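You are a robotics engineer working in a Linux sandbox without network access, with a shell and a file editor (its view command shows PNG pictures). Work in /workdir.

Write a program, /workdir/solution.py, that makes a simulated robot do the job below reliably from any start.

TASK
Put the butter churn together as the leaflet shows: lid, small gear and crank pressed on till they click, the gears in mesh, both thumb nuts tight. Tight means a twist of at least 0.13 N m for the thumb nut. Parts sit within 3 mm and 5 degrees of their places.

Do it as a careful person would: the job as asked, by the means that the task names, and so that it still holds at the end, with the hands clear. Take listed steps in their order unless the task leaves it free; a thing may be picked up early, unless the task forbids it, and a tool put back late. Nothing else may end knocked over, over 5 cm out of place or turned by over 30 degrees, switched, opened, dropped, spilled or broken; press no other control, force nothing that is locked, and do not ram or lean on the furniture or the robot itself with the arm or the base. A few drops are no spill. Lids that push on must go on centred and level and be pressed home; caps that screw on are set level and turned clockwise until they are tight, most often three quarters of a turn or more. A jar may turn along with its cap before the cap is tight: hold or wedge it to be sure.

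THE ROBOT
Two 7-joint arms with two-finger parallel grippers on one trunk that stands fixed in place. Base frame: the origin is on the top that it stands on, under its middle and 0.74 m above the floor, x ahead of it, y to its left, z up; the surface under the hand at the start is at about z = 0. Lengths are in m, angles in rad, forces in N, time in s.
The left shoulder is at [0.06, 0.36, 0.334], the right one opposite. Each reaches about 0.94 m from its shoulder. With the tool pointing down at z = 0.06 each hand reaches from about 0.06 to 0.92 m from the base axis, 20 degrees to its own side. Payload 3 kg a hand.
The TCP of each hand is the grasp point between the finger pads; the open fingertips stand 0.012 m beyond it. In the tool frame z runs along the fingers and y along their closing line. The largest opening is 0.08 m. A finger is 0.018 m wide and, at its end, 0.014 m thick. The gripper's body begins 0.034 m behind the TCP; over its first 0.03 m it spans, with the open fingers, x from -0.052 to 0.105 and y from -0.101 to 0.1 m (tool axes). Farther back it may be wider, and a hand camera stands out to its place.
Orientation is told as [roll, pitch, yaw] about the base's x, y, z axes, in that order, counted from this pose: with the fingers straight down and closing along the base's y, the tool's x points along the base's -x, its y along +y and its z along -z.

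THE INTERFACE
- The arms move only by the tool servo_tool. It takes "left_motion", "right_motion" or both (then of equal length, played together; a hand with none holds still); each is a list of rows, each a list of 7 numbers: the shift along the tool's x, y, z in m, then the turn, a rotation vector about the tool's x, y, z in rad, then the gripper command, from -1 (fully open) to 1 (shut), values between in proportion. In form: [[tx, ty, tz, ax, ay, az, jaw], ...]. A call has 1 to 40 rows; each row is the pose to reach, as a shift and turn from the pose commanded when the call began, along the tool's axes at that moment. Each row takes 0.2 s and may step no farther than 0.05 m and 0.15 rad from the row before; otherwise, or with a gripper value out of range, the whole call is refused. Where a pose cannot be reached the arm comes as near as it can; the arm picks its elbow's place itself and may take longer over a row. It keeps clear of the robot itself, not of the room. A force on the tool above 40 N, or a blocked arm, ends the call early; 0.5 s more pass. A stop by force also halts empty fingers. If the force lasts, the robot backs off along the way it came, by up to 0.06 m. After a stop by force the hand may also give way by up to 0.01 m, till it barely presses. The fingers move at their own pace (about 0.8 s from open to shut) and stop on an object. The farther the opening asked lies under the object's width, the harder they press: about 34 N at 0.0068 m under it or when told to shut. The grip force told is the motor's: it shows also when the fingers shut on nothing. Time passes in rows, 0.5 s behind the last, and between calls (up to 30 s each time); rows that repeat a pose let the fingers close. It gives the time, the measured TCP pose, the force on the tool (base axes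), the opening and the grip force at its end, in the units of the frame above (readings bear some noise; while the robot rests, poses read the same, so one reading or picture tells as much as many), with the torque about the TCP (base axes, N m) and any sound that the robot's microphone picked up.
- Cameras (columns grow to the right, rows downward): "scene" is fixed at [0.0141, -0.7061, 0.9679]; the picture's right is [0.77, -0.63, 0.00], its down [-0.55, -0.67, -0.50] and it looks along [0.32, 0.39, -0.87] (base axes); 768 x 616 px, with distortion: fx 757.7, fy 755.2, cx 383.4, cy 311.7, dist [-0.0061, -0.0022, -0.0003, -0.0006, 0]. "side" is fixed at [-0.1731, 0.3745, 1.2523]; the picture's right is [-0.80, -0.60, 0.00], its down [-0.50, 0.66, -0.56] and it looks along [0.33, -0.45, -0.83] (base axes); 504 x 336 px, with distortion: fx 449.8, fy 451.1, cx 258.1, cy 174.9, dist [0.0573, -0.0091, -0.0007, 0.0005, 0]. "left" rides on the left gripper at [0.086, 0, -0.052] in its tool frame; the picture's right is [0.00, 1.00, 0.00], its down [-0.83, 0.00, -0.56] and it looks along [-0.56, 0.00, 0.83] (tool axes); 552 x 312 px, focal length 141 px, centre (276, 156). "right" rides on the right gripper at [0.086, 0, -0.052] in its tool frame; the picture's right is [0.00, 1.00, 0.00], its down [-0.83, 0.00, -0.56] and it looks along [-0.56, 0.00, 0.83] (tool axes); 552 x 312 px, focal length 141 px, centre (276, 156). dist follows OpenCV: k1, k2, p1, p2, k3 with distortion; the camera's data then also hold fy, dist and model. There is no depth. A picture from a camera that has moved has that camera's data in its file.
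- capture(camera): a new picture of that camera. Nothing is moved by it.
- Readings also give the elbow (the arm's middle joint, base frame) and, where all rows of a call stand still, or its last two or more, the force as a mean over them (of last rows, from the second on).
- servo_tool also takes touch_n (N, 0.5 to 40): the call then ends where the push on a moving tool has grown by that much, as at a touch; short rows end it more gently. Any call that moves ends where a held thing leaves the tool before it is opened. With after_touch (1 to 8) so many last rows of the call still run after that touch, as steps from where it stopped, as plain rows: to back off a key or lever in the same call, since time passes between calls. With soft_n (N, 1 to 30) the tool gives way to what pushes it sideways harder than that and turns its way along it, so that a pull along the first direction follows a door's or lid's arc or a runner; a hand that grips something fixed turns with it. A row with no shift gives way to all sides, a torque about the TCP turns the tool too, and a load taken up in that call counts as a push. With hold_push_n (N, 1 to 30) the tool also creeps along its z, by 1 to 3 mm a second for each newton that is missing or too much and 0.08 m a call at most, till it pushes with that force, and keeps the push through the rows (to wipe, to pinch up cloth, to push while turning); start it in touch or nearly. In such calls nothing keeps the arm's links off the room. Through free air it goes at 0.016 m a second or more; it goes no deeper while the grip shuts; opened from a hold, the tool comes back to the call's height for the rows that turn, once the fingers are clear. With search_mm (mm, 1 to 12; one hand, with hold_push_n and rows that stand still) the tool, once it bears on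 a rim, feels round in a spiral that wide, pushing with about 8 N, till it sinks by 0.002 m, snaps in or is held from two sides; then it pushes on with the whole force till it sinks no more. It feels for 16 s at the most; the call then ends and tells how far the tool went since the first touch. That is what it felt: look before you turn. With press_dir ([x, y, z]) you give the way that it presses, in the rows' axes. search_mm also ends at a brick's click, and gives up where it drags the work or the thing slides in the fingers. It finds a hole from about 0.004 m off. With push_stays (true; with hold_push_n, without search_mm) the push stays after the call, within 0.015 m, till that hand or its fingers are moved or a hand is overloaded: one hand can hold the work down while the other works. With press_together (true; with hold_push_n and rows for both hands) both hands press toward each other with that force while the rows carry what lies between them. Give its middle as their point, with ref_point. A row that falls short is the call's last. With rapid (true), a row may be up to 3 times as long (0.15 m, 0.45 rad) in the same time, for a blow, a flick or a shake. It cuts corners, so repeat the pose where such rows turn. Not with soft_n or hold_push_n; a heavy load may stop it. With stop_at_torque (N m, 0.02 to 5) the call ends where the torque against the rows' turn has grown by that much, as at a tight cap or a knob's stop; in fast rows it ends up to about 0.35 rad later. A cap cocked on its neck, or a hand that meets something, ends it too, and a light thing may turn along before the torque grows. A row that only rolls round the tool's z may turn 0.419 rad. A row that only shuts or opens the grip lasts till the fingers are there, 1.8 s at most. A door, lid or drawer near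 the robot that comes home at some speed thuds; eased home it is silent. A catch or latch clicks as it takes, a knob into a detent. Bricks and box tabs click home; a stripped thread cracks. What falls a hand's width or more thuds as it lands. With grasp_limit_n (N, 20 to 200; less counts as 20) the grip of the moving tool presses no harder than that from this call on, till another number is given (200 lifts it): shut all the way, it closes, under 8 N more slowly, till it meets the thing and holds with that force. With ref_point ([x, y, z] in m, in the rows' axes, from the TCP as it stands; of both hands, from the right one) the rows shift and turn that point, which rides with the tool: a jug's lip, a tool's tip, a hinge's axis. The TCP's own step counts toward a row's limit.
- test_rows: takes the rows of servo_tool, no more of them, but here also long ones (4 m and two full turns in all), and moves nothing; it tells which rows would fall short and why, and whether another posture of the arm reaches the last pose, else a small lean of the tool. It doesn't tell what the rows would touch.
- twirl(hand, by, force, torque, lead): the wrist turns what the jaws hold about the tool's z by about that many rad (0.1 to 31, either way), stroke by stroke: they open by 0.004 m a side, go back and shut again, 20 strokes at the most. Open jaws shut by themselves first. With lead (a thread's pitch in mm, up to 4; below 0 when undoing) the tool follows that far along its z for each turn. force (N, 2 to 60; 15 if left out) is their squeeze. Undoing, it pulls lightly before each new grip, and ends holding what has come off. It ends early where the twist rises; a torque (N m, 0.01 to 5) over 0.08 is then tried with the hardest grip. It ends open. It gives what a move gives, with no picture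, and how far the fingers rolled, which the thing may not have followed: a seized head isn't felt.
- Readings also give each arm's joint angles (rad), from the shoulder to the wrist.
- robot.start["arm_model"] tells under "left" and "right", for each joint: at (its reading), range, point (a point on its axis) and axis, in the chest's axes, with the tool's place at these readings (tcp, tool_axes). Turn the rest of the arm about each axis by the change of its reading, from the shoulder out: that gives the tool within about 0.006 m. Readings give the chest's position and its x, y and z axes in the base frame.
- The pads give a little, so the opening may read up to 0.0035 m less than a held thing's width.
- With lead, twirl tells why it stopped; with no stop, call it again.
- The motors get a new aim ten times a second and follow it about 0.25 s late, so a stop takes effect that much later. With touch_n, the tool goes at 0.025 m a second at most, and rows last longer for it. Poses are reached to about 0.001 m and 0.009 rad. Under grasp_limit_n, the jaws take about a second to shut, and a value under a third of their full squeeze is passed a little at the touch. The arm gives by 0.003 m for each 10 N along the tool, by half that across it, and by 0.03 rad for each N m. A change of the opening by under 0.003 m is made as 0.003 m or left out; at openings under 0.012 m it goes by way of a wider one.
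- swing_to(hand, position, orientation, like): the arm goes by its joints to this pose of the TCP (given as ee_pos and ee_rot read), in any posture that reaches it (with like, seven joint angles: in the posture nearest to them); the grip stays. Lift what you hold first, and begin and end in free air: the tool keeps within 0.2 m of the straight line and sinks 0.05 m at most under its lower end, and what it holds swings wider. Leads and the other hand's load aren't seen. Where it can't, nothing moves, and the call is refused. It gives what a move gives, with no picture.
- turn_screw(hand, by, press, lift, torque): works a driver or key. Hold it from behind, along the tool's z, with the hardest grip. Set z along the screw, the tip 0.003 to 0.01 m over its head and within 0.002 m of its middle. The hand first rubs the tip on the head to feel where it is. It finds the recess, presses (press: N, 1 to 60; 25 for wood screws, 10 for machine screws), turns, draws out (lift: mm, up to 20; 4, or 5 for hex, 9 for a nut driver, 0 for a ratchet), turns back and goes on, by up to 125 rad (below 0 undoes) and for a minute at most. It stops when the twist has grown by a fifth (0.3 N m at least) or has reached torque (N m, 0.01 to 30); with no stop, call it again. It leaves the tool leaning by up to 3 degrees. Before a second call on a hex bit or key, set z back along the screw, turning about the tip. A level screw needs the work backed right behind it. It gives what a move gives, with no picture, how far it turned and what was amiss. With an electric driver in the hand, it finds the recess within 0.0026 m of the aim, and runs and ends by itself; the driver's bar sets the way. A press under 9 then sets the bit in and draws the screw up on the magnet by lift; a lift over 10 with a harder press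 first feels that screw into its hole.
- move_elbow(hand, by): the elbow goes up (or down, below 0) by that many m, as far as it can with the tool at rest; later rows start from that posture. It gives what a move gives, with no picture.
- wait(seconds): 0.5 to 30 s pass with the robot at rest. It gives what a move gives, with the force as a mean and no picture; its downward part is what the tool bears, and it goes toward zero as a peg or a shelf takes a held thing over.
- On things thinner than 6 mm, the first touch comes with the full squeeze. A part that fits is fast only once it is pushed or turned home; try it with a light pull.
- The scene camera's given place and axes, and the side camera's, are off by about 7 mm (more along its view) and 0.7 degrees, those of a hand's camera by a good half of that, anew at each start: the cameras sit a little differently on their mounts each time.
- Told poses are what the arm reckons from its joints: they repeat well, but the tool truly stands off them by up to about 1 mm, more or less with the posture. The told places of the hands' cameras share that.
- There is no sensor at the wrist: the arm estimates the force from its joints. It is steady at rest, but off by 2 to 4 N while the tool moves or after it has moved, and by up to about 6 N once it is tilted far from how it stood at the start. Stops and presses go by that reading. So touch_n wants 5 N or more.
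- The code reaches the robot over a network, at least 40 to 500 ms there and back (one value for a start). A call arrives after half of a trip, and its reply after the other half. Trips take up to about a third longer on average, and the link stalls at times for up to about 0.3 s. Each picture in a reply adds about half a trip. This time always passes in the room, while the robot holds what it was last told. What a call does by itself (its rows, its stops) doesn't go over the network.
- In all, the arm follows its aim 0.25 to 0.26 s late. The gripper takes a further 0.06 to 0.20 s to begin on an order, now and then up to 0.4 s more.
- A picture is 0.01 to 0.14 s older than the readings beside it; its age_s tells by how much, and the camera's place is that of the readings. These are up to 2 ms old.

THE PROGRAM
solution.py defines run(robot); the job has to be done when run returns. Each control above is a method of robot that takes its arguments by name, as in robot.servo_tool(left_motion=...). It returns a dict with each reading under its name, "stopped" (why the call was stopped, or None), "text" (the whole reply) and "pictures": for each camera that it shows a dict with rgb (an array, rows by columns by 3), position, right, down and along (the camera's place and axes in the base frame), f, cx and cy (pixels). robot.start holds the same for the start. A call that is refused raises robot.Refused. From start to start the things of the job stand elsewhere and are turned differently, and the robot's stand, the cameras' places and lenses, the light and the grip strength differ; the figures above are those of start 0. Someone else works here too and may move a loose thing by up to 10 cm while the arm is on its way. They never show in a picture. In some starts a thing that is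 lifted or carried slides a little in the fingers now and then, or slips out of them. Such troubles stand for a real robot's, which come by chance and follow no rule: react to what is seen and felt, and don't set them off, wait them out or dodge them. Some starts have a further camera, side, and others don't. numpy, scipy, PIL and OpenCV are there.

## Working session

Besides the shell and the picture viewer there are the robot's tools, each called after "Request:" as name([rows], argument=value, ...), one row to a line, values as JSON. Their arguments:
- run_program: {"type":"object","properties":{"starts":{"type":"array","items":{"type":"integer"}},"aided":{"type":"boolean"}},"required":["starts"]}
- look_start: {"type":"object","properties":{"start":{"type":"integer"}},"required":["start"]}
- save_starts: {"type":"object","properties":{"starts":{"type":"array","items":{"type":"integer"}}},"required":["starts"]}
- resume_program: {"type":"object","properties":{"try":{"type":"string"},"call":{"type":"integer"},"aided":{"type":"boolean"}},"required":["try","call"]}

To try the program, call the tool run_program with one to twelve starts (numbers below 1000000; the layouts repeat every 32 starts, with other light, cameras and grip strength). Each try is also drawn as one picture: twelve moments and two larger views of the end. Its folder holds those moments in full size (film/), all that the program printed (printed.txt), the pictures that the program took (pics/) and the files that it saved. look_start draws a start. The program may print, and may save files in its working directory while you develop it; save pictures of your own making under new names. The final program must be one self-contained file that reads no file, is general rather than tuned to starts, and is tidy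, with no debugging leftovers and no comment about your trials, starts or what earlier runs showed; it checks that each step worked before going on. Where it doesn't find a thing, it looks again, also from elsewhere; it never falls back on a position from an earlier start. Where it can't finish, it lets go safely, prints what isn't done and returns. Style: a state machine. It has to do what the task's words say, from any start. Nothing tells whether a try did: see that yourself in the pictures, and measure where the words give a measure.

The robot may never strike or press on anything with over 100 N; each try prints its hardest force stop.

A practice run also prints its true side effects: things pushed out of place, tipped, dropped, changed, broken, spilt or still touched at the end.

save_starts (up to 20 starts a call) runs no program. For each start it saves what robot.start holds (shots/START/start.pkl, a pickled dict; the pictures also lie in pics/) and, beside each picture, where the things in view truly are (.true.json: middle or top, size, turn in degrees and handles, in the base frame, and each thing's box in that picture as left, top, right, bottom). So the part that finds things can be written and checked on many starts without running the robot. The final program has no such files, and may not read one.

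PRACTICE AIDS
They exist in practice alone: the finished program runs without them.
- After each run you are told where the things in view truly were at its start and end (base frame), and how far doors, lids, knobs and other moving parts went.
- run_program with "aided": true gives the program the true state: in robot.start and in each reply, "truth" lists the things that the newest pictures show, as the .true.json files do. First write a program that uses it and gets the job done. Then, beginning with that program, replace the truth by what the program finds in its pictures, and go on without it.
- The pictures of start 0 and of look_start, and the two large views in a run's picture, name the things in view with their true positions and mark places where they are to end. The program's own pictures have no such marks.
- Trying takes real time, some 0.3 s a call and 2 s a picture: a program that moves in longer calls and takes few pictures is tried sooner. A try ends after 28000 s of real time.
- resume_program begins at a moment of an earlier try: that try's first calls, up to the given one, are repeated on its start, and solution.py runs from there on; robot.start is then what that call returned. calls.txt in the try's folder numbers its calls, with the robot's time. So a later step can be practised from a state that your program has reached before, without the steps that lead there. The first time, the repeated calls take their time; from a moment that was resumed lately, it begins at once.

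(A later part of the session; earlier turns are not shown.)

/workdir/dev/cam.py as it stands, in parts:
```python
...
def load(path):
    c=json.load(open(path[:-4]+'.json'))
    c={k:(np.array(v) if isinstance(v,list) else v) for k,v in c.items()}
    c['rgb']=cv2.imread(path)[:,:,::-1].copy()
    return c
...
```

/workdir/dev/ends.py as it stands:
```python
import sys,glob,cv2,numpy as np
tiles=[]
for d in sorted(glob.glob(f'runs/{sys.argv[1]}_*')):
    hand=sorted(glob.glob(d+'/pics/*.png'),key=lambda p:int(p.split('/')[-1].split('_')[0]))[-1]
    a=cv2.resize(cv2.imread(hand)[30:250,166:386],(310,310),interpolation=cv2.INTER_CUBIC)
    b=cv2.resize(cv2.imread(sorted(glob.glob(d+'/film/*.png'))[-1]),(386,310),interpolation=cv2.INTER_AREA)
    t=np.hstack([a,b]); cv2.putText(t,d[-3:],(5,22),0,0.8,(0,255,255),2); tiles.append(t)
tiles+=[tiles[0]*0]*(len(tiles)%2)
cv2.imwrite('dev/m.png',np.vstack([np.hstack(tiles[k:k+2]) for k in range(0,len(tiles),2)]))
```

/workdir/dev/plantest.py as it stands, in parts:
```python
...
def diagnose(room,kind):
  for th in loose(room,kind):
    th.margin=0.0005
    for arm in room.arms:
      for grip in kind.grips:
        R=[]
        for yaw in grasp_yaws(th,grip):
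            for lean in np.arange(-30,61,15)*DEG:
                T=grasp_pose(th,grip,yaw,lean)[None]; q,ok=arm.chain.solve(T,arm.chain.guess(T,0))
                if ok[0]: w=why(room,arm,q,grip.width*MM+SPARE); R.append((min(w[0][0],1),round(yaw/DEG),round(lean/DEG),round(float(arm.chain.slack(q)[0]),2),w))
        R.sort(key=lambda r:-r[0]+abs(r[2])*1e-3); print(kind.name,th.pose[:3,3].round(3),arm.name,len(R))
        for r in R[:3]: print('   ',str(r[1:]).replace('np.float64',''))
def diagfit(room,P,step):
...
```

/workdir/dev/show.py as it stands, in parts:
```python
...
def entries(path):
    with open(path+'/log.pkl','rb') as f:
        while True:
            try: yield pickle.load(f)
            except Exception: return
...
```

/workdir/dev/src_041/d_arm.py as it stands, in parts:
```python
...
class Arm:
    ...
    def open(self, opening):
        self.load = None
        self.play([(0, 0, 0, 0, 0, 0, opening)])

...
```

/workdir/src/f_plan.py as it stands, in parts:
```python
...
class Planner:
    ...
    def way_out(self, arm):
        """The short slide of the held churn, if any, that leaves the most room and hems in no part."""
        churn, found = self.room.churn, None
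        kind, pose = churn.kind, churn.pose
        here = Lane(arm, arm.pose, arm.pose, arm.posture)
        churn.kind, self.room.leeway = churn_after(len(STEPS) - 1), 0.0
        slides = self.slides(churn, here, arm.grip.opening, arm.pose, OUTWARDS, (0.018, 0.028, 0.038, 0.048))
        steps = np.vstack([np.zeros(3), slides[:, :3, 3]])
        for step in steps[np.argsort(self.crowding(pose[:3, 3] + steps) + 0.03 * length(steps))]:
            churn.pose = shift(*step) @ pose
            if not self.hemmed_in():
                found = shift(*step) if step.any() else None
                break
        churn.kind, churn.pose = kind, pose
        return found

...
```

```bash
cd /workdir; export OMP_NUM_THREADS=1; sed -i 's/(0.018, 0.028, 0.038, 0.048)/(0.018, 0.028, 0.036, 0.043)/' src/f_plan.py; python dev/plantest.py 0 1 7 12 > /tmp/a.txt 2>&1 & python dev/plantest.py 25 26 28 29 30 > /tmp/b.txt 2>&1; wait; cat /tmp/a.txt /tmp/b.txt | sed 's/park.*\]\] //; s/np.float64//g' | grep -v "^no\|^then"; bash dev/final.sh; awk 'length>120' solution.py; python dev/unused.py; wc -l solution.py; grep -n "#" solution.py | grep -v "# -----"
```

```text
0: padL [0s,d0.20]SLIDE[37. 21.] lidL smaR~(-0,1:0) smaL larR~(-0,1:0) larL sleL sleL briR~(15,16:0) briL thuR~(-0,1:0) thuL[3.9] thuR~(-0,1:0) thuL[3.9] craR~(45,-35:0) craL  18s
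1: padR~(-0,-2:1) padL [1s,d0.18]SLIDE[30. 30.] lidL smaL larL sleR~(-15,-17:1)<2,2> sleL sleL~(45,43:0)<3,3> sleL briL~(7,6:1) briL thuR~(-0,-2:1) thuL[2.1] thuR~(45,43:0) thuL[4.2] craL~(45,-35:3) craL  53s
7: padL<2,2> [0s,d0.21]SLIDE[31. 18.] lidL smaL<2,2> larL~(-15,-14:0)<2,2> larL sleL sleL briR~(15,16:1) briL thuR~(7,8:1) thuL[5.0] thuR~(22,23:1) thuL[5.0] craR~(45,-35:0) craL  15s
12: padL [15s,d0.49]SLIDE[-14.  24.] lidL smaL~(37,34:0) smaL larR sleR sleR~(15,12:0) sleR briL thuL[5.2] thuL~(22,19:0) thuL[5.0] TUG78l30[122. -78.]!0/8s top0.25,0.25 craL~(-23,57:0) craL  31s
25: padL lidR~(-0,-0:1) [0s,d0.21]SLIDE[18. 31.] lidL smaL larL sleL sleL briL<2,2> thuR~(30,30:1) thuL[4.5] thuR~(37,37:0) thuL[4.7] craR~(45,-36:1) craL  11s
26: padL<2,2> lidR~(-0,-3:1) [0s,d0.18]SLIDE[30. 30.] lidL<2,2> smaL larR~(30,27:0) larL sleR~(-0,-3:1) sleL sleL~(15,12:1) sleL briL thuR~(-0,-3:1) thuL[4.5] thuL~(22,20:1) thuL[4.5] craR~(45,-36:3) craL  49s
28: padL~(15,14:0) padL [11s,d0.40]SLIDE[24. 14.] lidL smaR larR sleL sleL~(22,22:0) sleL briL thuL~(-23,-23:1) thuL[5.0] thuL~(37,37:0)<2,2> thuL[5.2] craR~(45,-37:1) craR  24s
29: padL<2,2> [0s,d0.19]SLIDE[20. 20.] lidL smaL larL sleL~(7,7:0) sleL sleR~(-15,-15:0)<2,2> sleL briL~(-15,-15:0) briL thuR~(-0,-0:0) thuL[3.9] thuL~(-23,-23:0) thuL[5.0] craR~(45,-36:0) craL  15s
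30: padL [0s,d0.20]SLIDE[37. 21.] lidL smaL larL sleL sleL briR~(-0,1:0) briL thuR~(-0,1:0) thuL[4.2] thuR~(-0,1:0) thuL[5.0] craR~(37,-38:5) craL  28s
arg outline eye; def plan; def drag; def stage; def turn_over; def press; def make_room; def tighten; def regrip; def recover; def finish; 
undefined set()
2302 solution.py
368:del BRIDGE.rests[1:]  # It is sought lying flat, and only its rings tell which side is up.
1257:# Bounds on warmth, greenness and lightness.
```

```bash
cd /workdir; cp -r src dev/src_045; cp solution.py dev/final_045.py
```

```text
(no output)
```

Request:
run_program(starts=[380,381,382,383,384,385])

```text
start 380: the program ran to its end; ended at 1299 s after 697 calls; force stops 0; side effects: none; picture: runs/045_start380/film.png
truly, at the start (base frame, m): butter churn jar middle [0.237, -0.006, 0.063], turned -173.0 degrees; maple paddle middle [0.312, 0.494, 0.074], turned 115.0 degrees; large gear middle [0.494, 0.283, 0.029], turned 149.0 degrees; gear bridge middle [0.21, -0.154, 0.005], turned -66.0 degrees; black sleeve middle [0.488, 0.05, 0.016], turned -161.0 degrees; black sleeve middle [0.102, 0.024, 0.016], turned -124.0 degrees; butter churn lid middle [0.406, -0.167, 0.034], turned -61.0 degrees; small gear middle [0.379, 0.205, 0.008], turned 114.0 degrees; thumb nut middle [0.298, -0.294, 0.007], turned 51.0 degrees; thumb nut middle [0.23, -0.285, 0.007], turned 145.0 degrees; butter churn crank middle [0.376, 0.013, 0.012], turned 56.0 degrees; butter churn leaflet middle [0.643, -0.007, 0.133], turned -89.0 degrees
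truly, at the end (base frame, m): butter churn jar middle [0.258, 0.005, 0.063], turned -177.0 degrees; maple paddle middle [0.259, 0.006, 0.082], turned 108.0 degrees; large gear middle [0.295, -0.001, 0.171], turned -172.0 degrees; gear bridge middle [0.279, 0.002, 0.166], turned -100.0 degrees; black sleeve middle [0.252, -0.036, 0.146], turned 106.0 degrees; butter churn lid middle [0.258, 0.005, 0.151], turned -99.0 degrees; small gear middle [0.259, 0.006, 0.151], turned 58.0 degrees; thumb nut middle [0.252, -0.036, 0.178], turned -168.0 degrees; thumb nut middle [0.265, 0.047, 0.178], turned -139.0 degrees; butter churn crank middle [0.312, -0.025, 0.208], turned -55.0 degrees
pick: the hand did not get down to the sleeve
A thumb nut is tight: its last 2 strokes ended at 0.28 N m on average.
A thumb nut is tight: its last 2 strokes ended at 0.32 N m on average.
The butter churn is put together.

start 381: the program ran to its end; ended at 1406 s after 745 calls; force stops 0; side effects: none; picture: runs/045_start381/film.png
truly, at the start (base frame, m): butter churn jar middle [0.244, -0.298, 0.063], turned 122.0 degrees; maple paddle middle [0.4, -0.138, 0.074], turned -46.0 degrees; large gear middle [0.213, -0.146, 0.029], turned 43.0 degrees; gear bridge middle [0.43, -0.33, 0.005], turned -55.0 degrees; black sleeve middle [0.117, -0.088, 0.016], turned -4.0 degrees; black sleeve middle [0.068, 0.112, 0.016], turned -101.0 degrees; butter churn lid middle [0.54, -0.218, 0.034], turned -86.0 degrees; small gear middle [0.292, -0.049, 0.008], turned -95.0 degrees; thumb nut middle [0.363, -0.259, 0.007], turned -90.0 degrees; thumb nut middle [0.643, -0.309, 0.007], turned 5.0 degrees; butter churn crank middle [0.782, -0.42, 0.012], turned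 -141.0 degrees; butter churn leaflet middle [0.608, 0.012, 0.133], turned -44.0 degrees
truly, at the end (base frame, m): butter churn jar middle [0.258, -0.276, 0.063], turned 103.0 degrees; maple paddle middle [0.258, -0.276, 0.082], turned -110.0 degrees; large gear middle [0.294, -0.277, 0.171], turned 61.0 degrees; gear bridge middle [0.278, -0.277, 0.166], turned -91.0 degrees; black sleeve middle [0.257, -0.317, 0.146], turned -74.0 degrees; black sleeve middle [0.26, -0.234, 0.146], turned 176.0 degrees; butter churn lid middle [0.258, -0.276, 0.151], turned -91.0 degrees; small gear middle [0.258, -0.276, 0.151], turned -115.0 degrees; thumb nut middle [0.259, -0.234, 0.178], turned 49.0 degrees; thumb nut middle [0.257, -0.318, 0.178], turned 79.0 degrees; butter churn crank middle [0.273, -0.298, 0.208], turned -137.0 degrees
pick: the lid is no longer held as it was taken
A thumb nut is tight: its last 3 strokes ended at 0.30 N m on average.
A thumb nut is tight: its last 4 strokes ended at 0.20 N m on average.
The butter churn is put together.

start 382: the program ran to its end; ended at 1503 s after 708 calls; force stops 0; side effects: none; picture: runs/045_start382/film.png
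truly, at the start (base frame, m): butter churn jar middle [0.244, -0.273, 0.063], turned -69.0 degrees; maple paddle middle [0.348, -0.152, 0.074], turned 158.0 degrees; large gear middle [0.26, -0.068, 0.029], turned 161.0 degrees; gear bridge middle [0.458, -0.389, 0.005], turned -42.0 degrees; black sleeve middle [0.161, -0.078, 0.016], turned 114.0 degrees; black sleeve middle [0.167, 0.031, 0.016], turned 23.0 degrees; butter churn lid middle [0.542, -0.248, 0.034], turned -72.0 degrees; small gear middle [0.49, -0.111, 0.008], turned -67.0 degrees; thumb nut middle [0.716, -0.35, 0.007], turned 65.0 degrees; thumb nut middle [0.64, -0.366, 0.007], turned 31.0 degrees; butter churn crank middle [0.411, -0.483, 0.012], turned -148.0 degrees; butter churn leaflet middle [0.613, -0.005, 0.133], turned -48.0 degrees
truly, at the end (base frame, m): butter churn jar middle [0.277, -0.256, 0.063], turned -67.0 degrees; maple paddle middle [0.276, -0.256, 0.082], turned 148.0 degrees; large gear middle [0.308, -0.239, 0.171], turned -178.0 degrees; gear bridge middle [0.294, -0.246, 0.167], turned -61.0 degrees; black sleeve middle [0.297, -0.294, 0.146], turned 105.0 degrees; black sleeve middle [0.256, -0.22, 0.146], turned -17.0 degrees; butter churn lid middle [0.277, -0.256, 0.151], turned -61.0 degrees; small gear middle [0.276, -0.256, 0.151], turned -87.0 degrees; thumb nut middle [0.256, -0.219, 0.178], turned 132.0 degrees; thumb nut middle [0.297, -0.293, 0.178], turned -10.0 degrees; butter churn crank middle [0.294, -0.265, 0.208], turned -121.0 degrees
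A thumb nut is tight: its last 3 strokes ended at 0.26 N m on average.
A thumb nut is tight: its last 2 strokes ended at 0.30 N m on average.
The butter churn is put together.

start 383: the program ran to its end; ended at 1105 s after 615 calls; force stops 0; side effects: none; picture: runs/045_start383/film.png
truly, at the start (base frame, m): butter churn jar middle [0.251, -0.157, 0.063], turned 141.0 degrees; maple paddle middle [0.414, -0.032, 0.074], turned -109.0 degrees; large gear middle [0.293, -0.001, 0.029], turned 156.0 degrees; gear bridge middle [0.261, -0.335, 0.005], turned -74.0 degrees; black sleeve middle [0.349, -0.335, 0.016], turned -164.0 degrees; black sleeve middle [0.411, -0.126, 0.016], turned -55.0 degrees; butter churn lid middle [0.46, -0.323, 0.034], turned -175.0 degrees; small gear middle [0.479, -0.156, 0.008], turned 89.0 degrees; thumb nut middle [0.616, -0.59, 0.007], turned -143.0 degrees; thumb nut middle [0.388, -0.478, 0.007], turned 105.0 degrees; butter churn crank middle [0.352, -0.653, 0.012], turned 176.0 degrees; butter churn leaflet middle [0.68, -0.262, 0.133], turned -91.0 degrees
truly, at the end (base frame, m): butter churn jar middle [0.253, -0.159, 0.063], turned 139.0 degrees; maple paddle middle [0.253, -0.159, 0.082], turned -116.0 degrees; large gear middle [0.227, -0.184, 0.171], turned 108.0 degrees; gear bridge middle [0.239, -0.173, 0.166], turned 134.0 degrees; black sleeve middle [0.283, -0.189, 0.146], turned -164.0 degrees; black sleeve middle [0.225, -0.128, 0.146], turned -66.0 degrees; butter churn lid middle [0.254, -0.159, 0.151], turned 134.0 degrees; small gear middle [0.253, -0.159, 0.151], turned 53.0 degrees; thumb nut middle [0.225, -0.128, 0.178], turned -16.0 degrees; thumb nut middle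 [0.283, -0.189, 0.178], turned -128.0 degrees; butter churn crank middle [0.212, -0.209, 0.208], turned -122.0 degrees
A thumb nut is tight: its last 4 strokes ended at 0.21 N m on average.
A thumb nut is tight: its last 2 strokes ended at 0.27 N m on average.
The butter churn is put together.

start 384: the program ran to its end; ended at 2363 s after 1005 calls; force stops 0; side effects: none; picture: runs/045_start384/film.png
truly, at the start (base frame, m): butter churn jar middle [0.231, -0.254, 0.063], turned 158.0 degrees; maple paddle middle [0.492, -0.096, 0.074], turned 70.0 degrees; large gear middle [0.193, 0.073, 0.029], turned 67.0 degrees; gear bridge middle [0.324, -0.418, 0.005], turned -81.0 degrees; black sleeve middle [0.442, -0.193, 0.016], turned 138.0 degrees; black sleeve middle [0.367, 0.088, 0.016], turned 110.0 degrees; butter churn lid middle [0.479, -0.311, 0.034], turned -101.0 degrees; small gear middle [0.272, 0.155, 0.008], turned 104.0 degrees; thumb nut middle [0.529, -0.48, 0.007], turned 94.0 degrees; thumb nut middle [0.539, -0.596, 0.007], turned 161.0 degrees; butter churn crank middle [0.226, -0.581, 0.012], turned 96.0 degrees; butter churn leaflet middle [0.686, -0.265, 0.133], turned -89.0 degrees
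truly, at the end (base frame, m): butter churn jar middle [0.251, -0.234, 0.063], turned 142.0 degrees; maple paddle middle [0.252, -0.235, 0.082], turned -4.0 degrees; large gear middle [0.285, -0.221, 0.171], turned -17.0 degrees; gear bridge middle [0.271, -0.227, 0.166], turned -70.0 degrees; black sleeve middle [0.265, -0.273, 0.146], turned 61.0 degrees; black sleeve middle [0.237, -0.194, 0.146], turned -61.0 degrees; butter churn lid middle [0.252, -0.234, 0.151], turned -70.0 degrees; small gear middle [0.252, -0.235, 0.151], turned 81.0 degrees; thumb nut middle [0.237, -0.195, 0.178], turned -96.0 degrees; thumb nut middle [0.266, -0.274, 0.178], turned -67.0 degrees; butter churn crank middle [0.29, -0.192, 0.208], turned 80.0 degrees
pick: the large gear is no longer held as it was taken
aim: the sleeve is no longer held as it was taken
A thumb nut is tight: its last 3 strokes ended at 0.27 N m on average.
pick: the thumb nut is no longer held as it was taken
A thumb nut is tight: its last 4 strokes ended at 0.23 N m on average.
aim: the crank does not stay put in the fingers
recover: the crank is no longer held as it was taken
The butter churn is put together.

start 385: the program ran to its end; ended at 1741 s after 854 calls; force stops 0; side effects: none; picture: runs/045_start385/film.png
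truly, at the start (base frame, m): butter churn jar middle [0.179, -0.23, 0.063], turned 160.0 degrees; maple paddle middle [0.19, 0.132, 0.074], turned -134.0 degrees; large gear middle [0.216, 0.001, 0.029], turned 47.0 degrees; gear bridge middle [0.375, -0.295, 0.005], turned -34.0 degrees; black sleeve middle [0.043, 0.106, 0.016], turned -65.0 degrees; black sleeve middle [-0.051, 0.097, 0.016], turned 121.0 degrees; butter churn lid middle [0.473, -0.127, 0.034], turned -38.0 degrees; small gear middle [0.286, -0.094, 0.008], turned -163.0 degrees; thumb nut middle [0.542, -0.406, 0.007], turned 75.0 degrees; thumb nut middle [0.225, -0.405, 0.007], turned -78.0 degrees; butter churn crank middle [0.539, -0.267, 0.012], turned 158.0 degrees; butter churn leaflet middle [0.518, 0.101, 0.133], turned -47.0 degrees
truly, at the end (base frame, m): butter churn jar middle [0.212, -0.203, 0.063], turned 153.0 degrees; maple paddle middle [0.212, -0.204, 0.082], turned 113.0 degrees; large gear middle [0.185, -0.228, 0.171], turned 90.0 degrees; gear bridge middle [0.197, -0.217, 0.166], turned 132.0 degrees; black sleeve middle [0.183, -0.173, 0.146], turned -107.0 degrees; black sleeve middle [0.241, -0.235, 0.146], turned 20.0 degrees; butter churn lid middle [0.212, -0.204, 0.151], turned 132.0 degrees; small gear middle [0.212, -0.204, 0.151], turned 169.0 degrees; thumb nut middle [0.184, -0.173, 0.178], turned 98.0 degrees; thumb nut middle [0.24, -0.235, 0.178], turned -104.0 degrees; butter churn crank middle [0.177, -0.255, 0.209], turned -108.0 degrees
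pick: the paddle is no longer held as it was taken
pick: the lid is no longer held as it was taken
A thumb nut is tight: its last 2 strokes ended at 0.26 N m on average.
A thumb nut is tight: its last 2 strokes ended at 0.31 N m on average.
The butter churn is put together.
```

```bash
cd /workdir; cat > /tmp/t62.py <<'EOF'
import sys,glob,os,numpy as np,collections
sys.path.insert(0,'/workdir/dev')
from show import entries
tab=collections.defaultdict(list)
for path in sorted(glob.glob('runs/0[1-4]*_start*')):
    t=open(path+'/printed.txt').read(); s=int(path.split('start')[1])
    if 'put together' in t or 'Not done' in t: tab[s%32].append(f"{s}:{t.count('no longer')}{'L'*t.count('lid is no longer')}")
for k in sorted(tab): print(k,' '.join(tab[k]))
for path in sorted(glob.glob('runs/0[2-4]*_start*')):
    if not os.path.exists(path+'/log.pkl'): continue
    step=None;last=None;pend=None;out=[]
    for n,name,kw,r in entries(path):
        if name=='note':
            if r[1]=='state':
                step=r[3]
                if pend: out.append(pend+('SLIP' if r[2]=='RECOVER' else '')); pend=None
                if step>1: break
            if r[1]=='take' and step==1:
                s='left' if 'left_motion' in last[0] else 'right'; pend=f"{s[0]} F{last[1][s+'_grip_force']:.0f} gap{r[2]} z{r[3][2]} "
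        else: last=(kw,r)
    if any('SLIP' in o for o in out) or path>'runs/040': print(path[5:],out)
EOF
timeout 550 python /tmp/t62.py
```

```text
0 32:2LL 224:4 224:2 352:3L 384:4
1 97:2 161:0 193:0 353:1L 385:2L
2 194:0 2:0 322:1
3 35:0 227:2 3:0
4 132:0 324:0
5 37:0 37:3 229:4
6 102:0 230:0
7 71:0 103:0 327:1 359:0
8 40:0 232:0
9 105:1 169:0 169:5 329:0
10 202:4L 330:0
11 75:0 107:0
12 108:1 140:1L 172:0 236:2 236:0 300:0 332:1
13 77:0 109:0 13:0 237:0 301:0
14 78:0 174:2 302:0
15 111:0 111:0 303:0
16 144:3 304:0
17 209:0 305:0
18 210:2 306:3L
19 51:0 51:0 243:2 307:1
20 148:0 20:0 308:0
21 117:1 117:0 117:5 309:0
22 214:3 214:2 246:2 310:0
23 215:0 311:4
24 216:0 312:0
25 217:0 249:2 313:1 313:1L
26 90:2L 186:0 250:0 314:4 346:5L
27 155:3 315:2
28 60:0 60:0 156:1 252:3LL 316:0 380:0
29 93:0 253:0 317:0 317:0 381:1L
30 222:0 382:0
31 159:0 383:0
022_start32 ['l F36 gap23.7 z26.9 SLIP', 'l F36 gap23.5 z26.0 SLIP', 'l F36 gap23.7 z26.6 ']
026_start140 ['l F34 gap22.6 z26.2 SLIP', 'l F34 gap22.6 z26.3 ']
037_start252 ['l F39 gap23.4 z26.6 SLIP', 'l F39 gap23.4 z27.2 SLIP', 'l F40 gap23.4 z25.6 ']
040_start322 ['l F29 gap23.7 z26.6 ']
040_start324 ['r F40 gap23.5 z25.9 ']
040_start327 ['l F40 gap23.2 z26.4 ']
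040_start329 ['r F36 gap23.6 z26.5 ']
040_start330 ['r F39 gap23.5 z26.5 ', 'l F39 gap22.6 z26.8 ']
040_start332 ['l F40 gap23.4 z27.1 ']
044_start313 ['r F33 gap23.4 z26.9 ', 'l F33 gap23.5 z26.2 SLIP', 'l F33 gap23.4 z26.2 ']
044_start317 ['l F43 gap23.7 z26.5 ']
044_start346 ['r F40 gap23.6 z26.2 SLIP', 'r F40 gap23.6 z26.3 ', 'l F40 gap23.5 z26.3 ']
044_start352 ['l F40 gap23.7 z26.0 SLIP', 'l F40 gap23.2 z26.7 ']
044_start353 ['l F33 gap23.8 z27.3 SLIP']
044_start359 ['l F34 gap23.5 z26.4 ']
```

Request:
run_program(starts=[386,387,388,389,390,391])

```text
start 386: the program ran to its end; ended at 1564 s after 811 calls; force stops 0; side effects: none; picture: runs/046_start386/film.png
truly, at the start (base frame, m): butter churn jar middle [0.407, -0.254, 0.063], turned -91.0 degrees; maple paddle middle [0.473, -0.063, 0.074], turned -100.0 degrees; large gear middle [0.49, 0.085, 0.029], turned -143.0 degrees; gear bridge middle [0.231, -0.346, 0.005], turned -51.0 degrees; black sleeve middle [0.269, -0.031, 0.016], turned -109.0 degrees; black sleeve middle [0.271, 0.017, 0.016], turned -50.0 degrees; butter churn lid middle [0.218, -0.168, 0.034], turned 79.0 degrees; small gear middle [0.345, -0.106, 0.008], turned 160.0 degrees; thumb nut middle [0.333, -0.528, 0.007], turned -143.0 degrees; thumb nut middle [0.606, -0.459, 0.007], turned 58.0 degrees; butter churn crank middle [0.409, -0.423, 0.012], turned -116.0 degrees; butter churn leaflet middle [0.677, -0.182, 0.133], turned -90.0 degrees
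truly, at the end (base frame, m): butter churn jar middle [0.419, -0.25, 0.063], turned -105.0 degrees; maple paddle middle [0.419, -0.25, 0.082], turned -125.0 degrees; large gear middle [0.383, -0.254, 0.171], turned -147.0 degrees; gear bridge middle [0.399, -0.253, 0.167], turned 95.0 degrees; black sleeve middle [0.415, -0.208, 0.146], turned -125.0 degrees; black sleeve middle [0.423, -0.292, 0.146], turned -67.0 degrees; butter churn lid middle [0.419, -0.25, 0.151], turned 96.0 degrees; small gear middle [0.419, -0.25, 0.151], turned 147.0 degrees; thumb nut middle [0.415, -0.208, 0.178], turned -111.0 degrees; thumb nut middle [0.423, -0.292, 0.178], turned 167.0 degrees; butter churn crank middle [0.393, -0.282, 0.208], turned -70.0 degrees
pick: the thumb nut is no longer held as it was taken
A thumb nut is tight: its last 4 strokes ended at 0.23 N m on average.
pick: the thumb nut is no longer held as it was taken
A thumb nut is tight: its last 5 strokes ended at 0.19 N m on average.
The butter churn is put together.

start 387: the program ran to its end; ended at 1206 s after 618 calls; force stops 0; side effects: none; picture: runs/046_start387/film.png
truly, at the start (base frame, m): butter churn jar middle [0.31, -0.129, 0.063], turned 37.0 degrees; maple paddle middle [0.193, 0.04, 0.074], turned -18.0 degrees; large gear middle [0.192, -0.26, 0.029], turned 54.0 degrees; gear bridge middle [0.315, -0.297, 0.005], turned -45.0 degrees; black sleeve middle [0.077, 0.179, 0.016], turned -10.0 degrees; black sleeve middle [0.127, -0.144, 0.016], turned 65.0 degrees; butter churn lid middle [0.527, -0.234, 0.034], turned -151.0 degrees; small gear middle [0.119, 0.144, 0.008], turned -46.0 degrees; thumb nut middle [0.322, -0.414, 0.007], turned -167.0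 degrees; thumb nut middle [0.409, -0.282, 0.007], turned 25.0 degrees; butter churn crank middle [0.553, -0.414, 0.012], turned -82.0 degrees; butter churn leaflet middle [0.506, 0.12, 0.133], turned -44.0 degrees
truly, at the end (base frame, m): butter churn jar middle [0.309, -0.128, 0.063], turned 34.0 degrees; maple paddle middle [0.309, -0.128, 0.082], turned 12.0 degrees; large gear middle [0.342, -0.142, 0.171], turned 86.0 degrees; gear bridge middle [0.328, -0.136, 0.166], turned -115.0 degrees; black sleeve middle [0.328, -0.09, 0.146], turned 105.0 degrees; black sleeve middle [0.292, -0.166, 0.146], turned 48.0 degrees; butter churn lid middle [0.309, -0.128, 0.151], turned -115.0 degrees; small gear middle [0.309, -0.128, 0.151], turned -117.0 degrees; thumb nut middle [0.327, -0.09, 0.178], turned 73.0 degrees; thumb nut middle [0.292, -0.166, 0.178], turned 176.0 degrees; butter churn crank middle [0.347, -0.113, 0.208], turned 81.0 degrees
A thumb nut is tight: its last 2 strokes ended at 0.30 N m on average.
A thumb nut is tight: its last 3 strokes ended at 0.28 N m on average.
The butter churn is put together.

start 388: the program ran to its end; ended at 2615 s after 1243 calls; force stops 0; side effects: none; picture: runs/046_start388/film.png
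truly, at the start (base frame, m): butter churn jar middle [0.316, 0.016, 0.063], turned 24.0 degrees; maple paddle middle [0.291, -0.27, 0.074], turned 73.0 degrees; large gear middle [0.318, -0.16, 0.029], turned 169.0 degrees; gear bridge middle [0.434, -0.38, 0.005], turned -56.0 degrees; black sleeve middle [0.447, -0.278, 0.016], turned -31.0 degrees; black sleeve middle [0.393, -0.129, 0.016], turned 74.0 degrees; butter churn lid middle [0.502, -0.688, 0.034], turned -154.0 degrees; small gear middle [0.469, -0.161, 0.008], turned 54.0 degrees; thumb nut middle [0.465, -0.535, 0.007], turned -1.0 degrees; thumb nut middle [0.345, -0.447, 0.007], turned -84.0 degrees; butter churn crank middle [0.394, -0.544, 0.012], turned 129.0 degrees; butter churn leaflet middle [0.679, -0.202, 0.133], turned -88.0 degrees
truly, at the end (base frame, m): butter churn jar middle [0.317, 0.013, 0.063], turned 23.0 degrees; maple paddle middle [0.317, 0.013, 0.082], turned 57.0 degrees; large gear middle [0.353, 0.019, 0.171], turned 172.0 degrees; gear bridge middle [0.337, 0.016, 0.166], turned -81.0 degrees; black sleeve middle [0.311, 0.054, 0.146], turned 104.0 degrees; black sleeve middle [0.323, -0.028, 0.146], turned 41.0 degrees; butter churn lid middle [0.317, 0.013, 0.151], turned -81.0 degrees; small gear middle [0.317, 0.013, 0.151], turned 85.0 degrees; thumb nut middle [0.324, -0.028, 0.178], turned 129.0 degrees; thumb nut middle [0.311, 0.055, 0.178], turned -52.0 degrees; butter churn crank middle [0.325, 0.022, 0.209], turned 173.0 degrees
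pick: the fingers did not close on the small gear
pick: the large gear is no longer held as it was taken
aim: the sleeve is no longer held as it was taken
plan: the sleeve was not found
plan: the sleeve was not found
plan: the sleeve was not found
plan: the sleeve was not found
aim: the thumb nut is no longer held as it was taken
A thumb nut is tight: its last 3 strokes ended at 0.23 N m on average.
A thumb nut is tight: its last 2 strokes ended at 0.28 N m on average.
The butter churn is put together.

start 389: the program ran to its end; ended at 1111 s after 634 calls; force stops 0; side effects: none; picture: runs/046_start389/film.png
truly, at the start (base frame, m): butter churn jar middle [0.407, 0.064, 0.063], turned -89.0 degrees; maple paddle middle [0.569, 0.386, 0.074], turned 27.0 degrees; large gear middle [0.215, -0.001, 0.029], turned -126.0 degrees; gear bridge middle [0.334, -0.079, 0.005], turned -99.0 degrees; black sleeve middle [0.508, 0.196, 0.016], turned 23.0 degrees; black sleeve middle [0.349, 0.488, 0.016], turned 116.0 degrees; butter churn lid middle [0.46, -0.142, 0.034], turned 82.0 degrees; small gear middle [0.246, 0.066, 0.008], turned -179.0 degrees; thumb nut middle [0.503, 0.024, 0.007], turned -111.0 degrees; thumb nut middle [0.453, -0.242, 0.007], turned 11.0 degrees; butter churn crank middle [0.298, -0.214, 0.012], turned 24.0 degrees; butter churn leaflet middle [0.668, 0.061, 0.133], turned -91.0 degrees
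truly, at the end (base frame, m): butter churn jar middle [0.408, 0.081, 0.063], turned -84.0 degrees; maple paddle middle [0.408, 0.08, 0.082], turned -67.0 degrees; large gear middle [0.373, 0.073, 0.171], turned -145.0 degrees; gear bridge middle [0.388, 0.076, 0.167], turned 102.0 degrees; black sleeve middle [0.399, 0.122, 0.146], turned 54.0 degrees; black sleeve middle [0.417, 0.039, 0.146], turned 61.0 degrees; butter churn lid middle [0.408, 0.081, 0.151], turned 102.0 degrees; small gear middle [0.408, 0.08, 0.151], turned 158.0 degrees; thumb nut middle [0.417, 0.04, 0.178], turned 73.0 degrees; thumb nut middle [0.399, 0.122, 0.178], turned -175.0 degrees; butter churn crank middle [0.392, 0.051, 0.208], turned -48.0 degrees
A thumb nut is tight: its last 2 strokes ended at 0.28 N m on average.
A thumb nut is tight: its last 3 strokes ended at 0.23 N m on average.
The butter churn is put together.

start 390: the program ran to its end; ended at 1624 s after 869 calls; force stops 0; side effects: none; picture: runs/046_start390/film.png
truly, at the start (base frame, m): butter churn jar middle [0.178, -0.098, 0.063], turned -36.0 degrees; maple paddle middle [0.426, 0.084, 0.074], turned 94.0 degrees; large gear middle [0.451, -0.06, 0.029], turned 93.0 degrees; gear bridge middle [0.195, -0.265, 0.005], turned -65.0 degrees; black sleeve middle [0.469, 0.34, 0.016], turned 43.0 degrees; black sleeve middle [0.152, 0.188, 0.016], turned 152.0 degrees; butter churn lid middle [0.404, -0.244, 0.034], turned 127.0 degrees; small gear middle [0.516, 0.254, 0.008], turned 149.0 degrees; thumb nut middle [0.273, -0.379, 0.007], turned 134.0 degrees; thumb nut middle [0.291, -0.47, 0.007], turned 121.0 degrees; butter churn crank middle [0.485, -0.433, 0.012],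 turned 143.0 degrees; butter churn leaflet middle [0.648, -0.047, 0.133], turned -90.0 degrees
truly, at the end (base frame, m): butter churn jar middle [0.173, -0.102, 0.063], turned -34.0 degrees; maple paddle middle [0.173, -0.102, 0.082], turned 52.0 degrees; large gear middle [0.204, -0.12, 0.171], turned 83.0 degrees; gear bridge middle [0.191, -0.112, 0.167], turned -120.0 degrees; black sleeve middle [0.152, -0.138, 0.146], turned -77.0 degrees; black sleeve middle [0.194, -0.065, 0.146], turned 163.0 degrees; butter churn lid middle [0.173, -0.102, 0.151], turned -119.0 degrees; small gear middle [0.173, -0.102, 0.151], turned 31.0 degrees; thumb nut middle [0.193, -0.065, 0.178], turned -109.0 degrees; thumb nut middle [0.152, -0.139, 0.178], turned 126.0 degrees; butter churn crank middle [0.183, -0.141, 0.208], turned -135.0 degrees
stage: the sleeve is no longer held as it was taken
A thumb nut is tight: its last 3 strokes ended at 0.24 N m on average.
pick: the thumb nut is no longer held as it was taken
pick: the thumb nut is not to be seen where it was
A thumb nut is tight: its last 2 strokes ended at 0.26 N m on average.
The butter churn is put together.

start 391: the program ran to its end; ended at 1254 s after 658 calls; force stops 0; side effects: none; picture: runs/046_start391/film.png
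truly, at the start (base frame, m): butter churn jar middle [0.261, -0.306, 0.063], turned 150.0 degrees; maple paddle middle [0.286, -0.081, 0.074], turned -132.0 degrees; large gear middle [0.145, -0.239, 0.029], turned -115.0 degrees; gear bridge middle [0.463, -0.36, 0.005], turned -51.0 degrees; black sleeve middle [0.151, 0.017, 0.016], turned -144.0 degrees; black sleeve middle [0.182, -0.016, 0.016], turned 170.0 degrees; butter churn lid middle [0.427, -0.158, 0.034], turned 46.0 degrees; small gear middle [0.314, 0.14, 0.008], turned -90.0 degrees; thumb nut middle [0.313, -0.43, 0.007], turned 47.0 degrees; thumb nut middle [0.383, -0.448, 0.007], turned 92.0 degrees; butter churn crank middle [0.665, -0.377, 0.012], turned 87.0 degrees; butter churn leaflet middle [0.561, -0.01, 0.133], turned -44.0 degrees
truly, at the end (base frame, m): butter churn jar middle [0.293, -0.291, 0.063], turned 135.0 degrees; maple paddle middle [0.293, -0.292, 0.082], turned -123.0 degrees; large gear middle [0.329, -0.293, 0.171], turned -145.0 degrees; gear bridge middle [0.313, -0.293, 0.166], turned -94.0 degrees; black sleeve middle [0.295, -0.25, 0.146], turned 156.0 degrees; black sleeve middle [0.29, -0.334, 0.146], turned -141.0 degrees; butter churn lid middle [0.293, -0.291, 0.151], turned -94.0 degrees; small gear middle [0.293, -0.292, 0.151], turned -92.0 degrees; thumb nut middle [0.296, -0.249, 0.178], turned 123.0 degrees; thumb nut middle [0.29, -0.333, 0.178], turned -131.0 degrees; butter churn crank middle [0.31, -0.272, 0.209], turned 131.0 degrees
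A thumb nut is tight: its last 3 strokes ended at 0.24 N m on average.
A thumb nut is tight: its last 4 strokes ended at 0.22 N m on average.
The butter churn is put together.
```

```bash
cd /workdir; cmp solution.py dev/final_045.py && echo same; cmp solution.py runs/046_start391/solution.py && echo same as run; python dev/ends.py 045; cp dev/m.png dev/m45.png; python dev/ends.py 046; cp dev/m.png dev/m46.png; ls runs/046_start388/film; ls runs/046_start388/pics | wc -l
```

```text
same
same as run
00_0s.png
01_74s.png
02_134s.png
03_217s.png
04_376s.png
05_593s.png
06_844s.png
07_1145s.png
08_1437s.png
09_1772s.png
10_2182s.png
11_2615s.png
766
```

View /workdir/dev/m45.png

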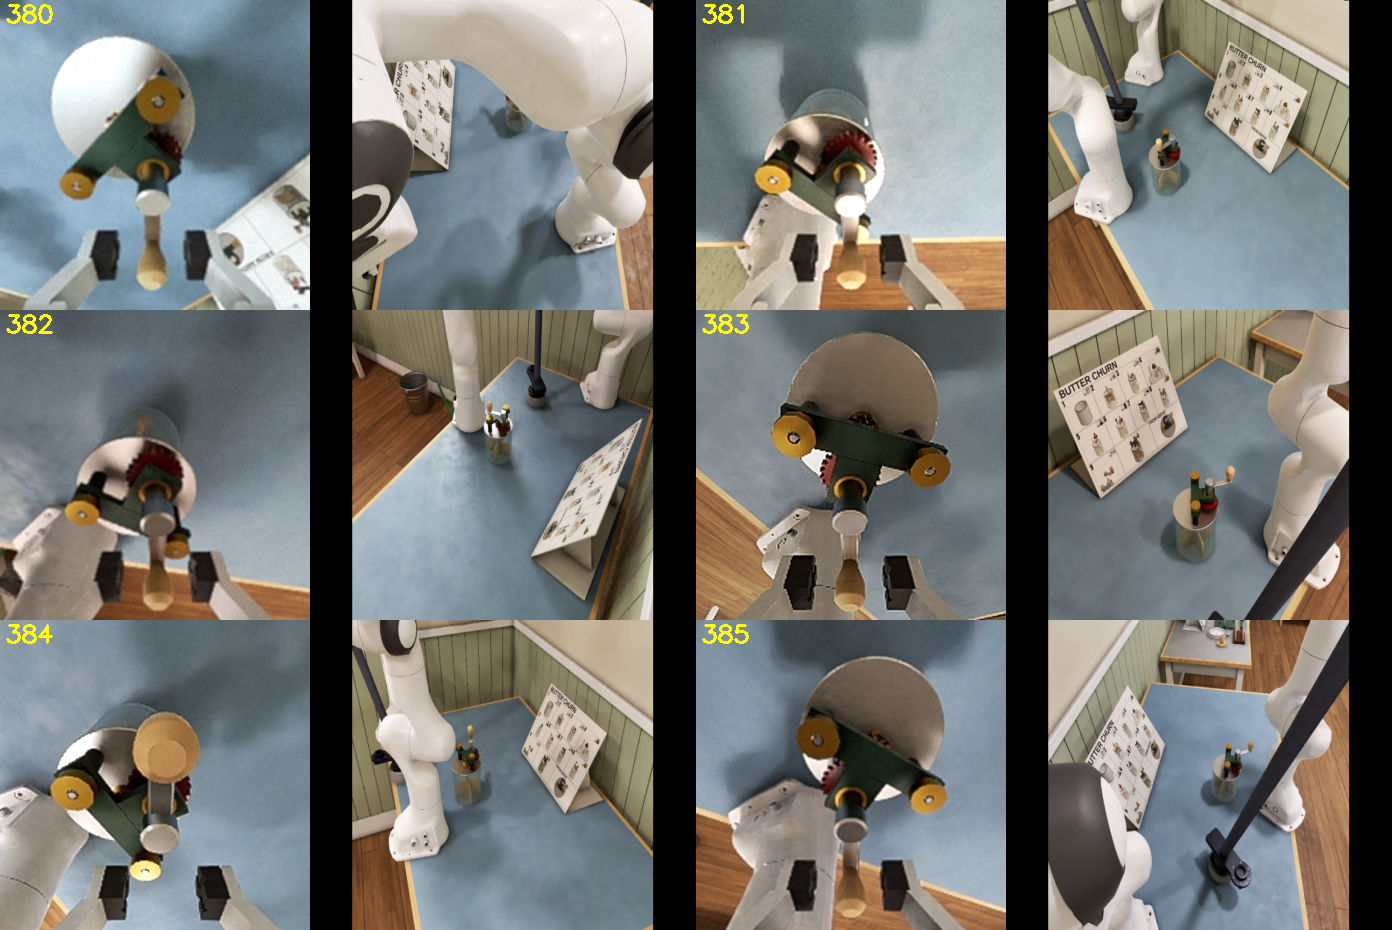

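View /workdir/dev/m46.png

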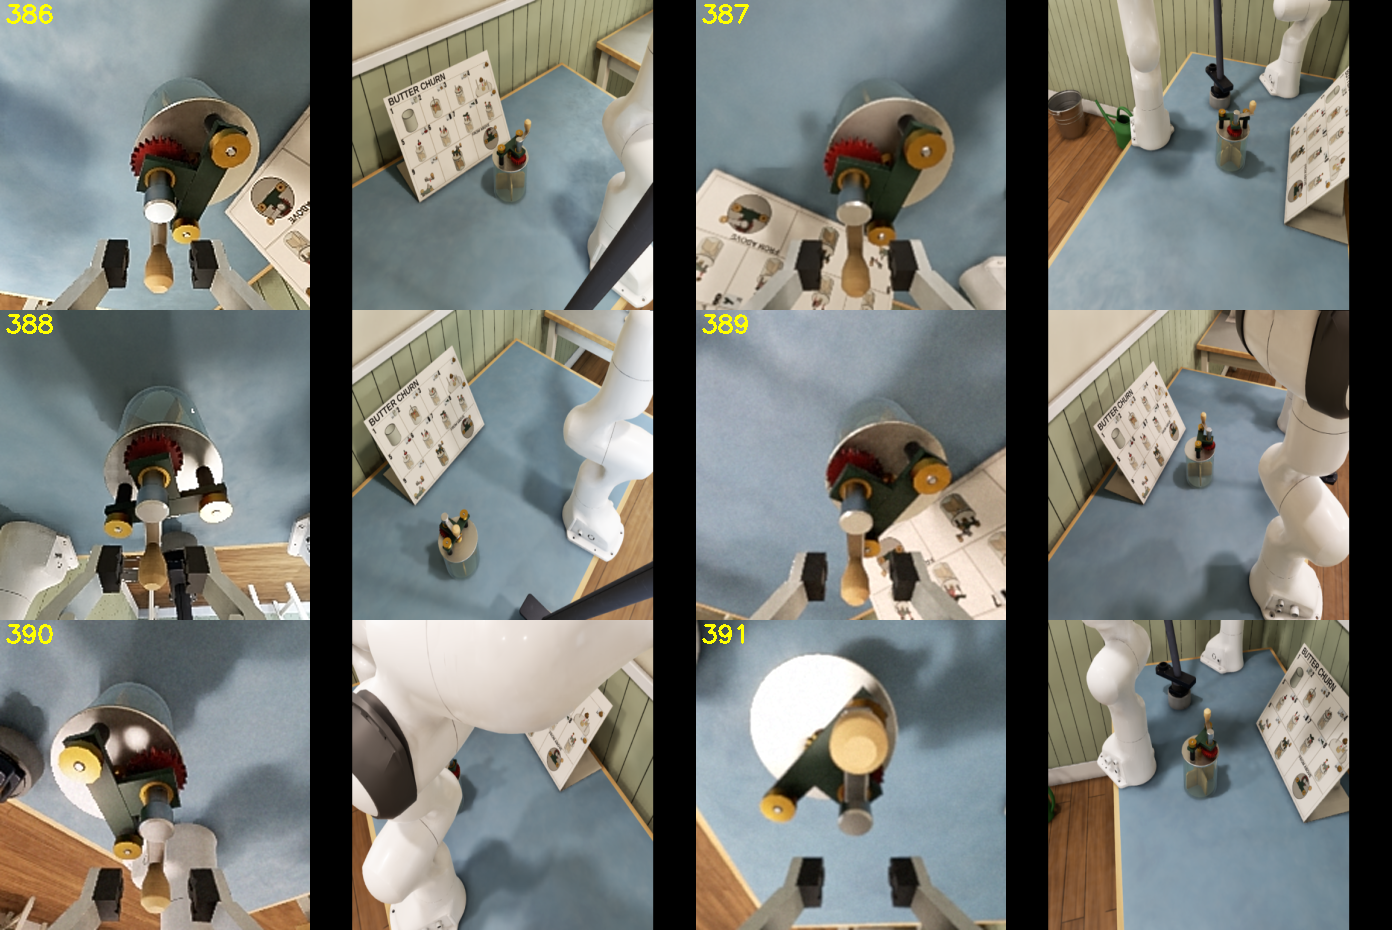

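View /workdir/runs/046_start388/film.png

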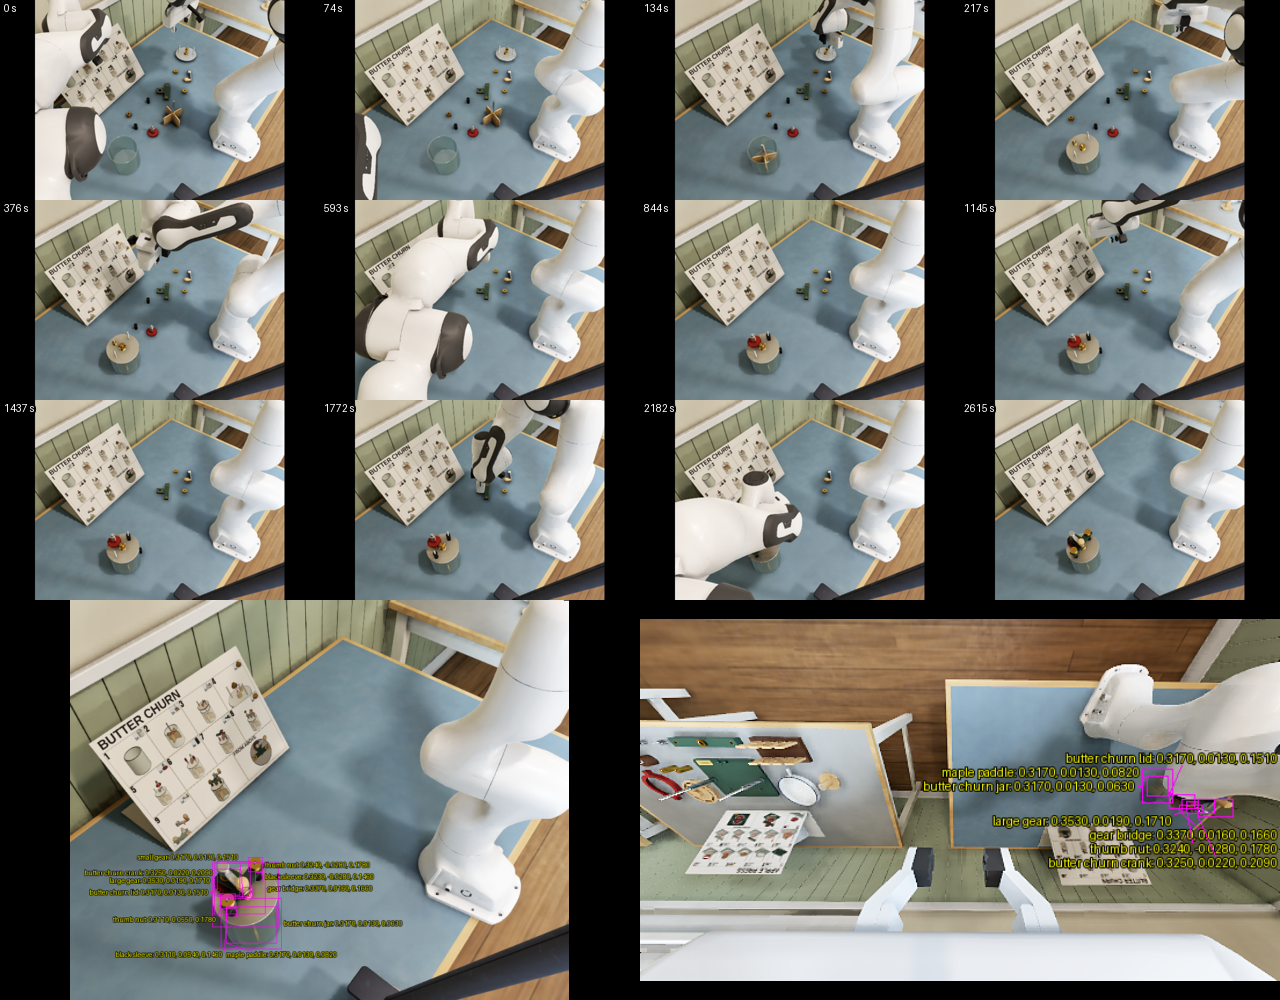

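```bash
cd /workdir; cat > /tmp/t63.py <<'EOF'
from PIL import Image, ImageDraw
import glob,json,numpy as np,re
d='runs/046_start388'
calls=[l.split() for l in open(d+'/calls.txt')]
fs=sorted(glob.glob(d+'/pics/*.png'),key=lambda f:int(re.findall(r'/(\d+)_',f)[-1]))
print(json.load(open(fs[10][:-4]+'.json')).keys(), fs[-1], len(calls))
M=Image.new('RGB',(1280,640))
for k,f in enumerate(['06_844s','07_1145s','08_1437s','09_1772s']):
    im=Image.open(f'{d}/film/{f}.png'); w,h=im.size
    M.paste(im.crop((int(w*.2),int(h*.6),int(w*.55),int(h*.6+w*.35))).resize((320,320),Image.BICUBIC),(k*320,0))
M.save('dev/m.png')
print([ (c[0],c[1],c[3]) for c in calls if c[3]=='wait'])
EOF
python /tmp/t63.py
```

```text
dict_keys(['position', 'right', 'down', 'along', 'f', 'cx', 'cy', 'age_s']) runs/046_start388/pics/1305_right.png 1243
[('83', '188.5', 'wait'), ('162', '363.6', 'wait'), ('279', '593.0', 'wait'), ('803', '1831.2', 'wait')]
```

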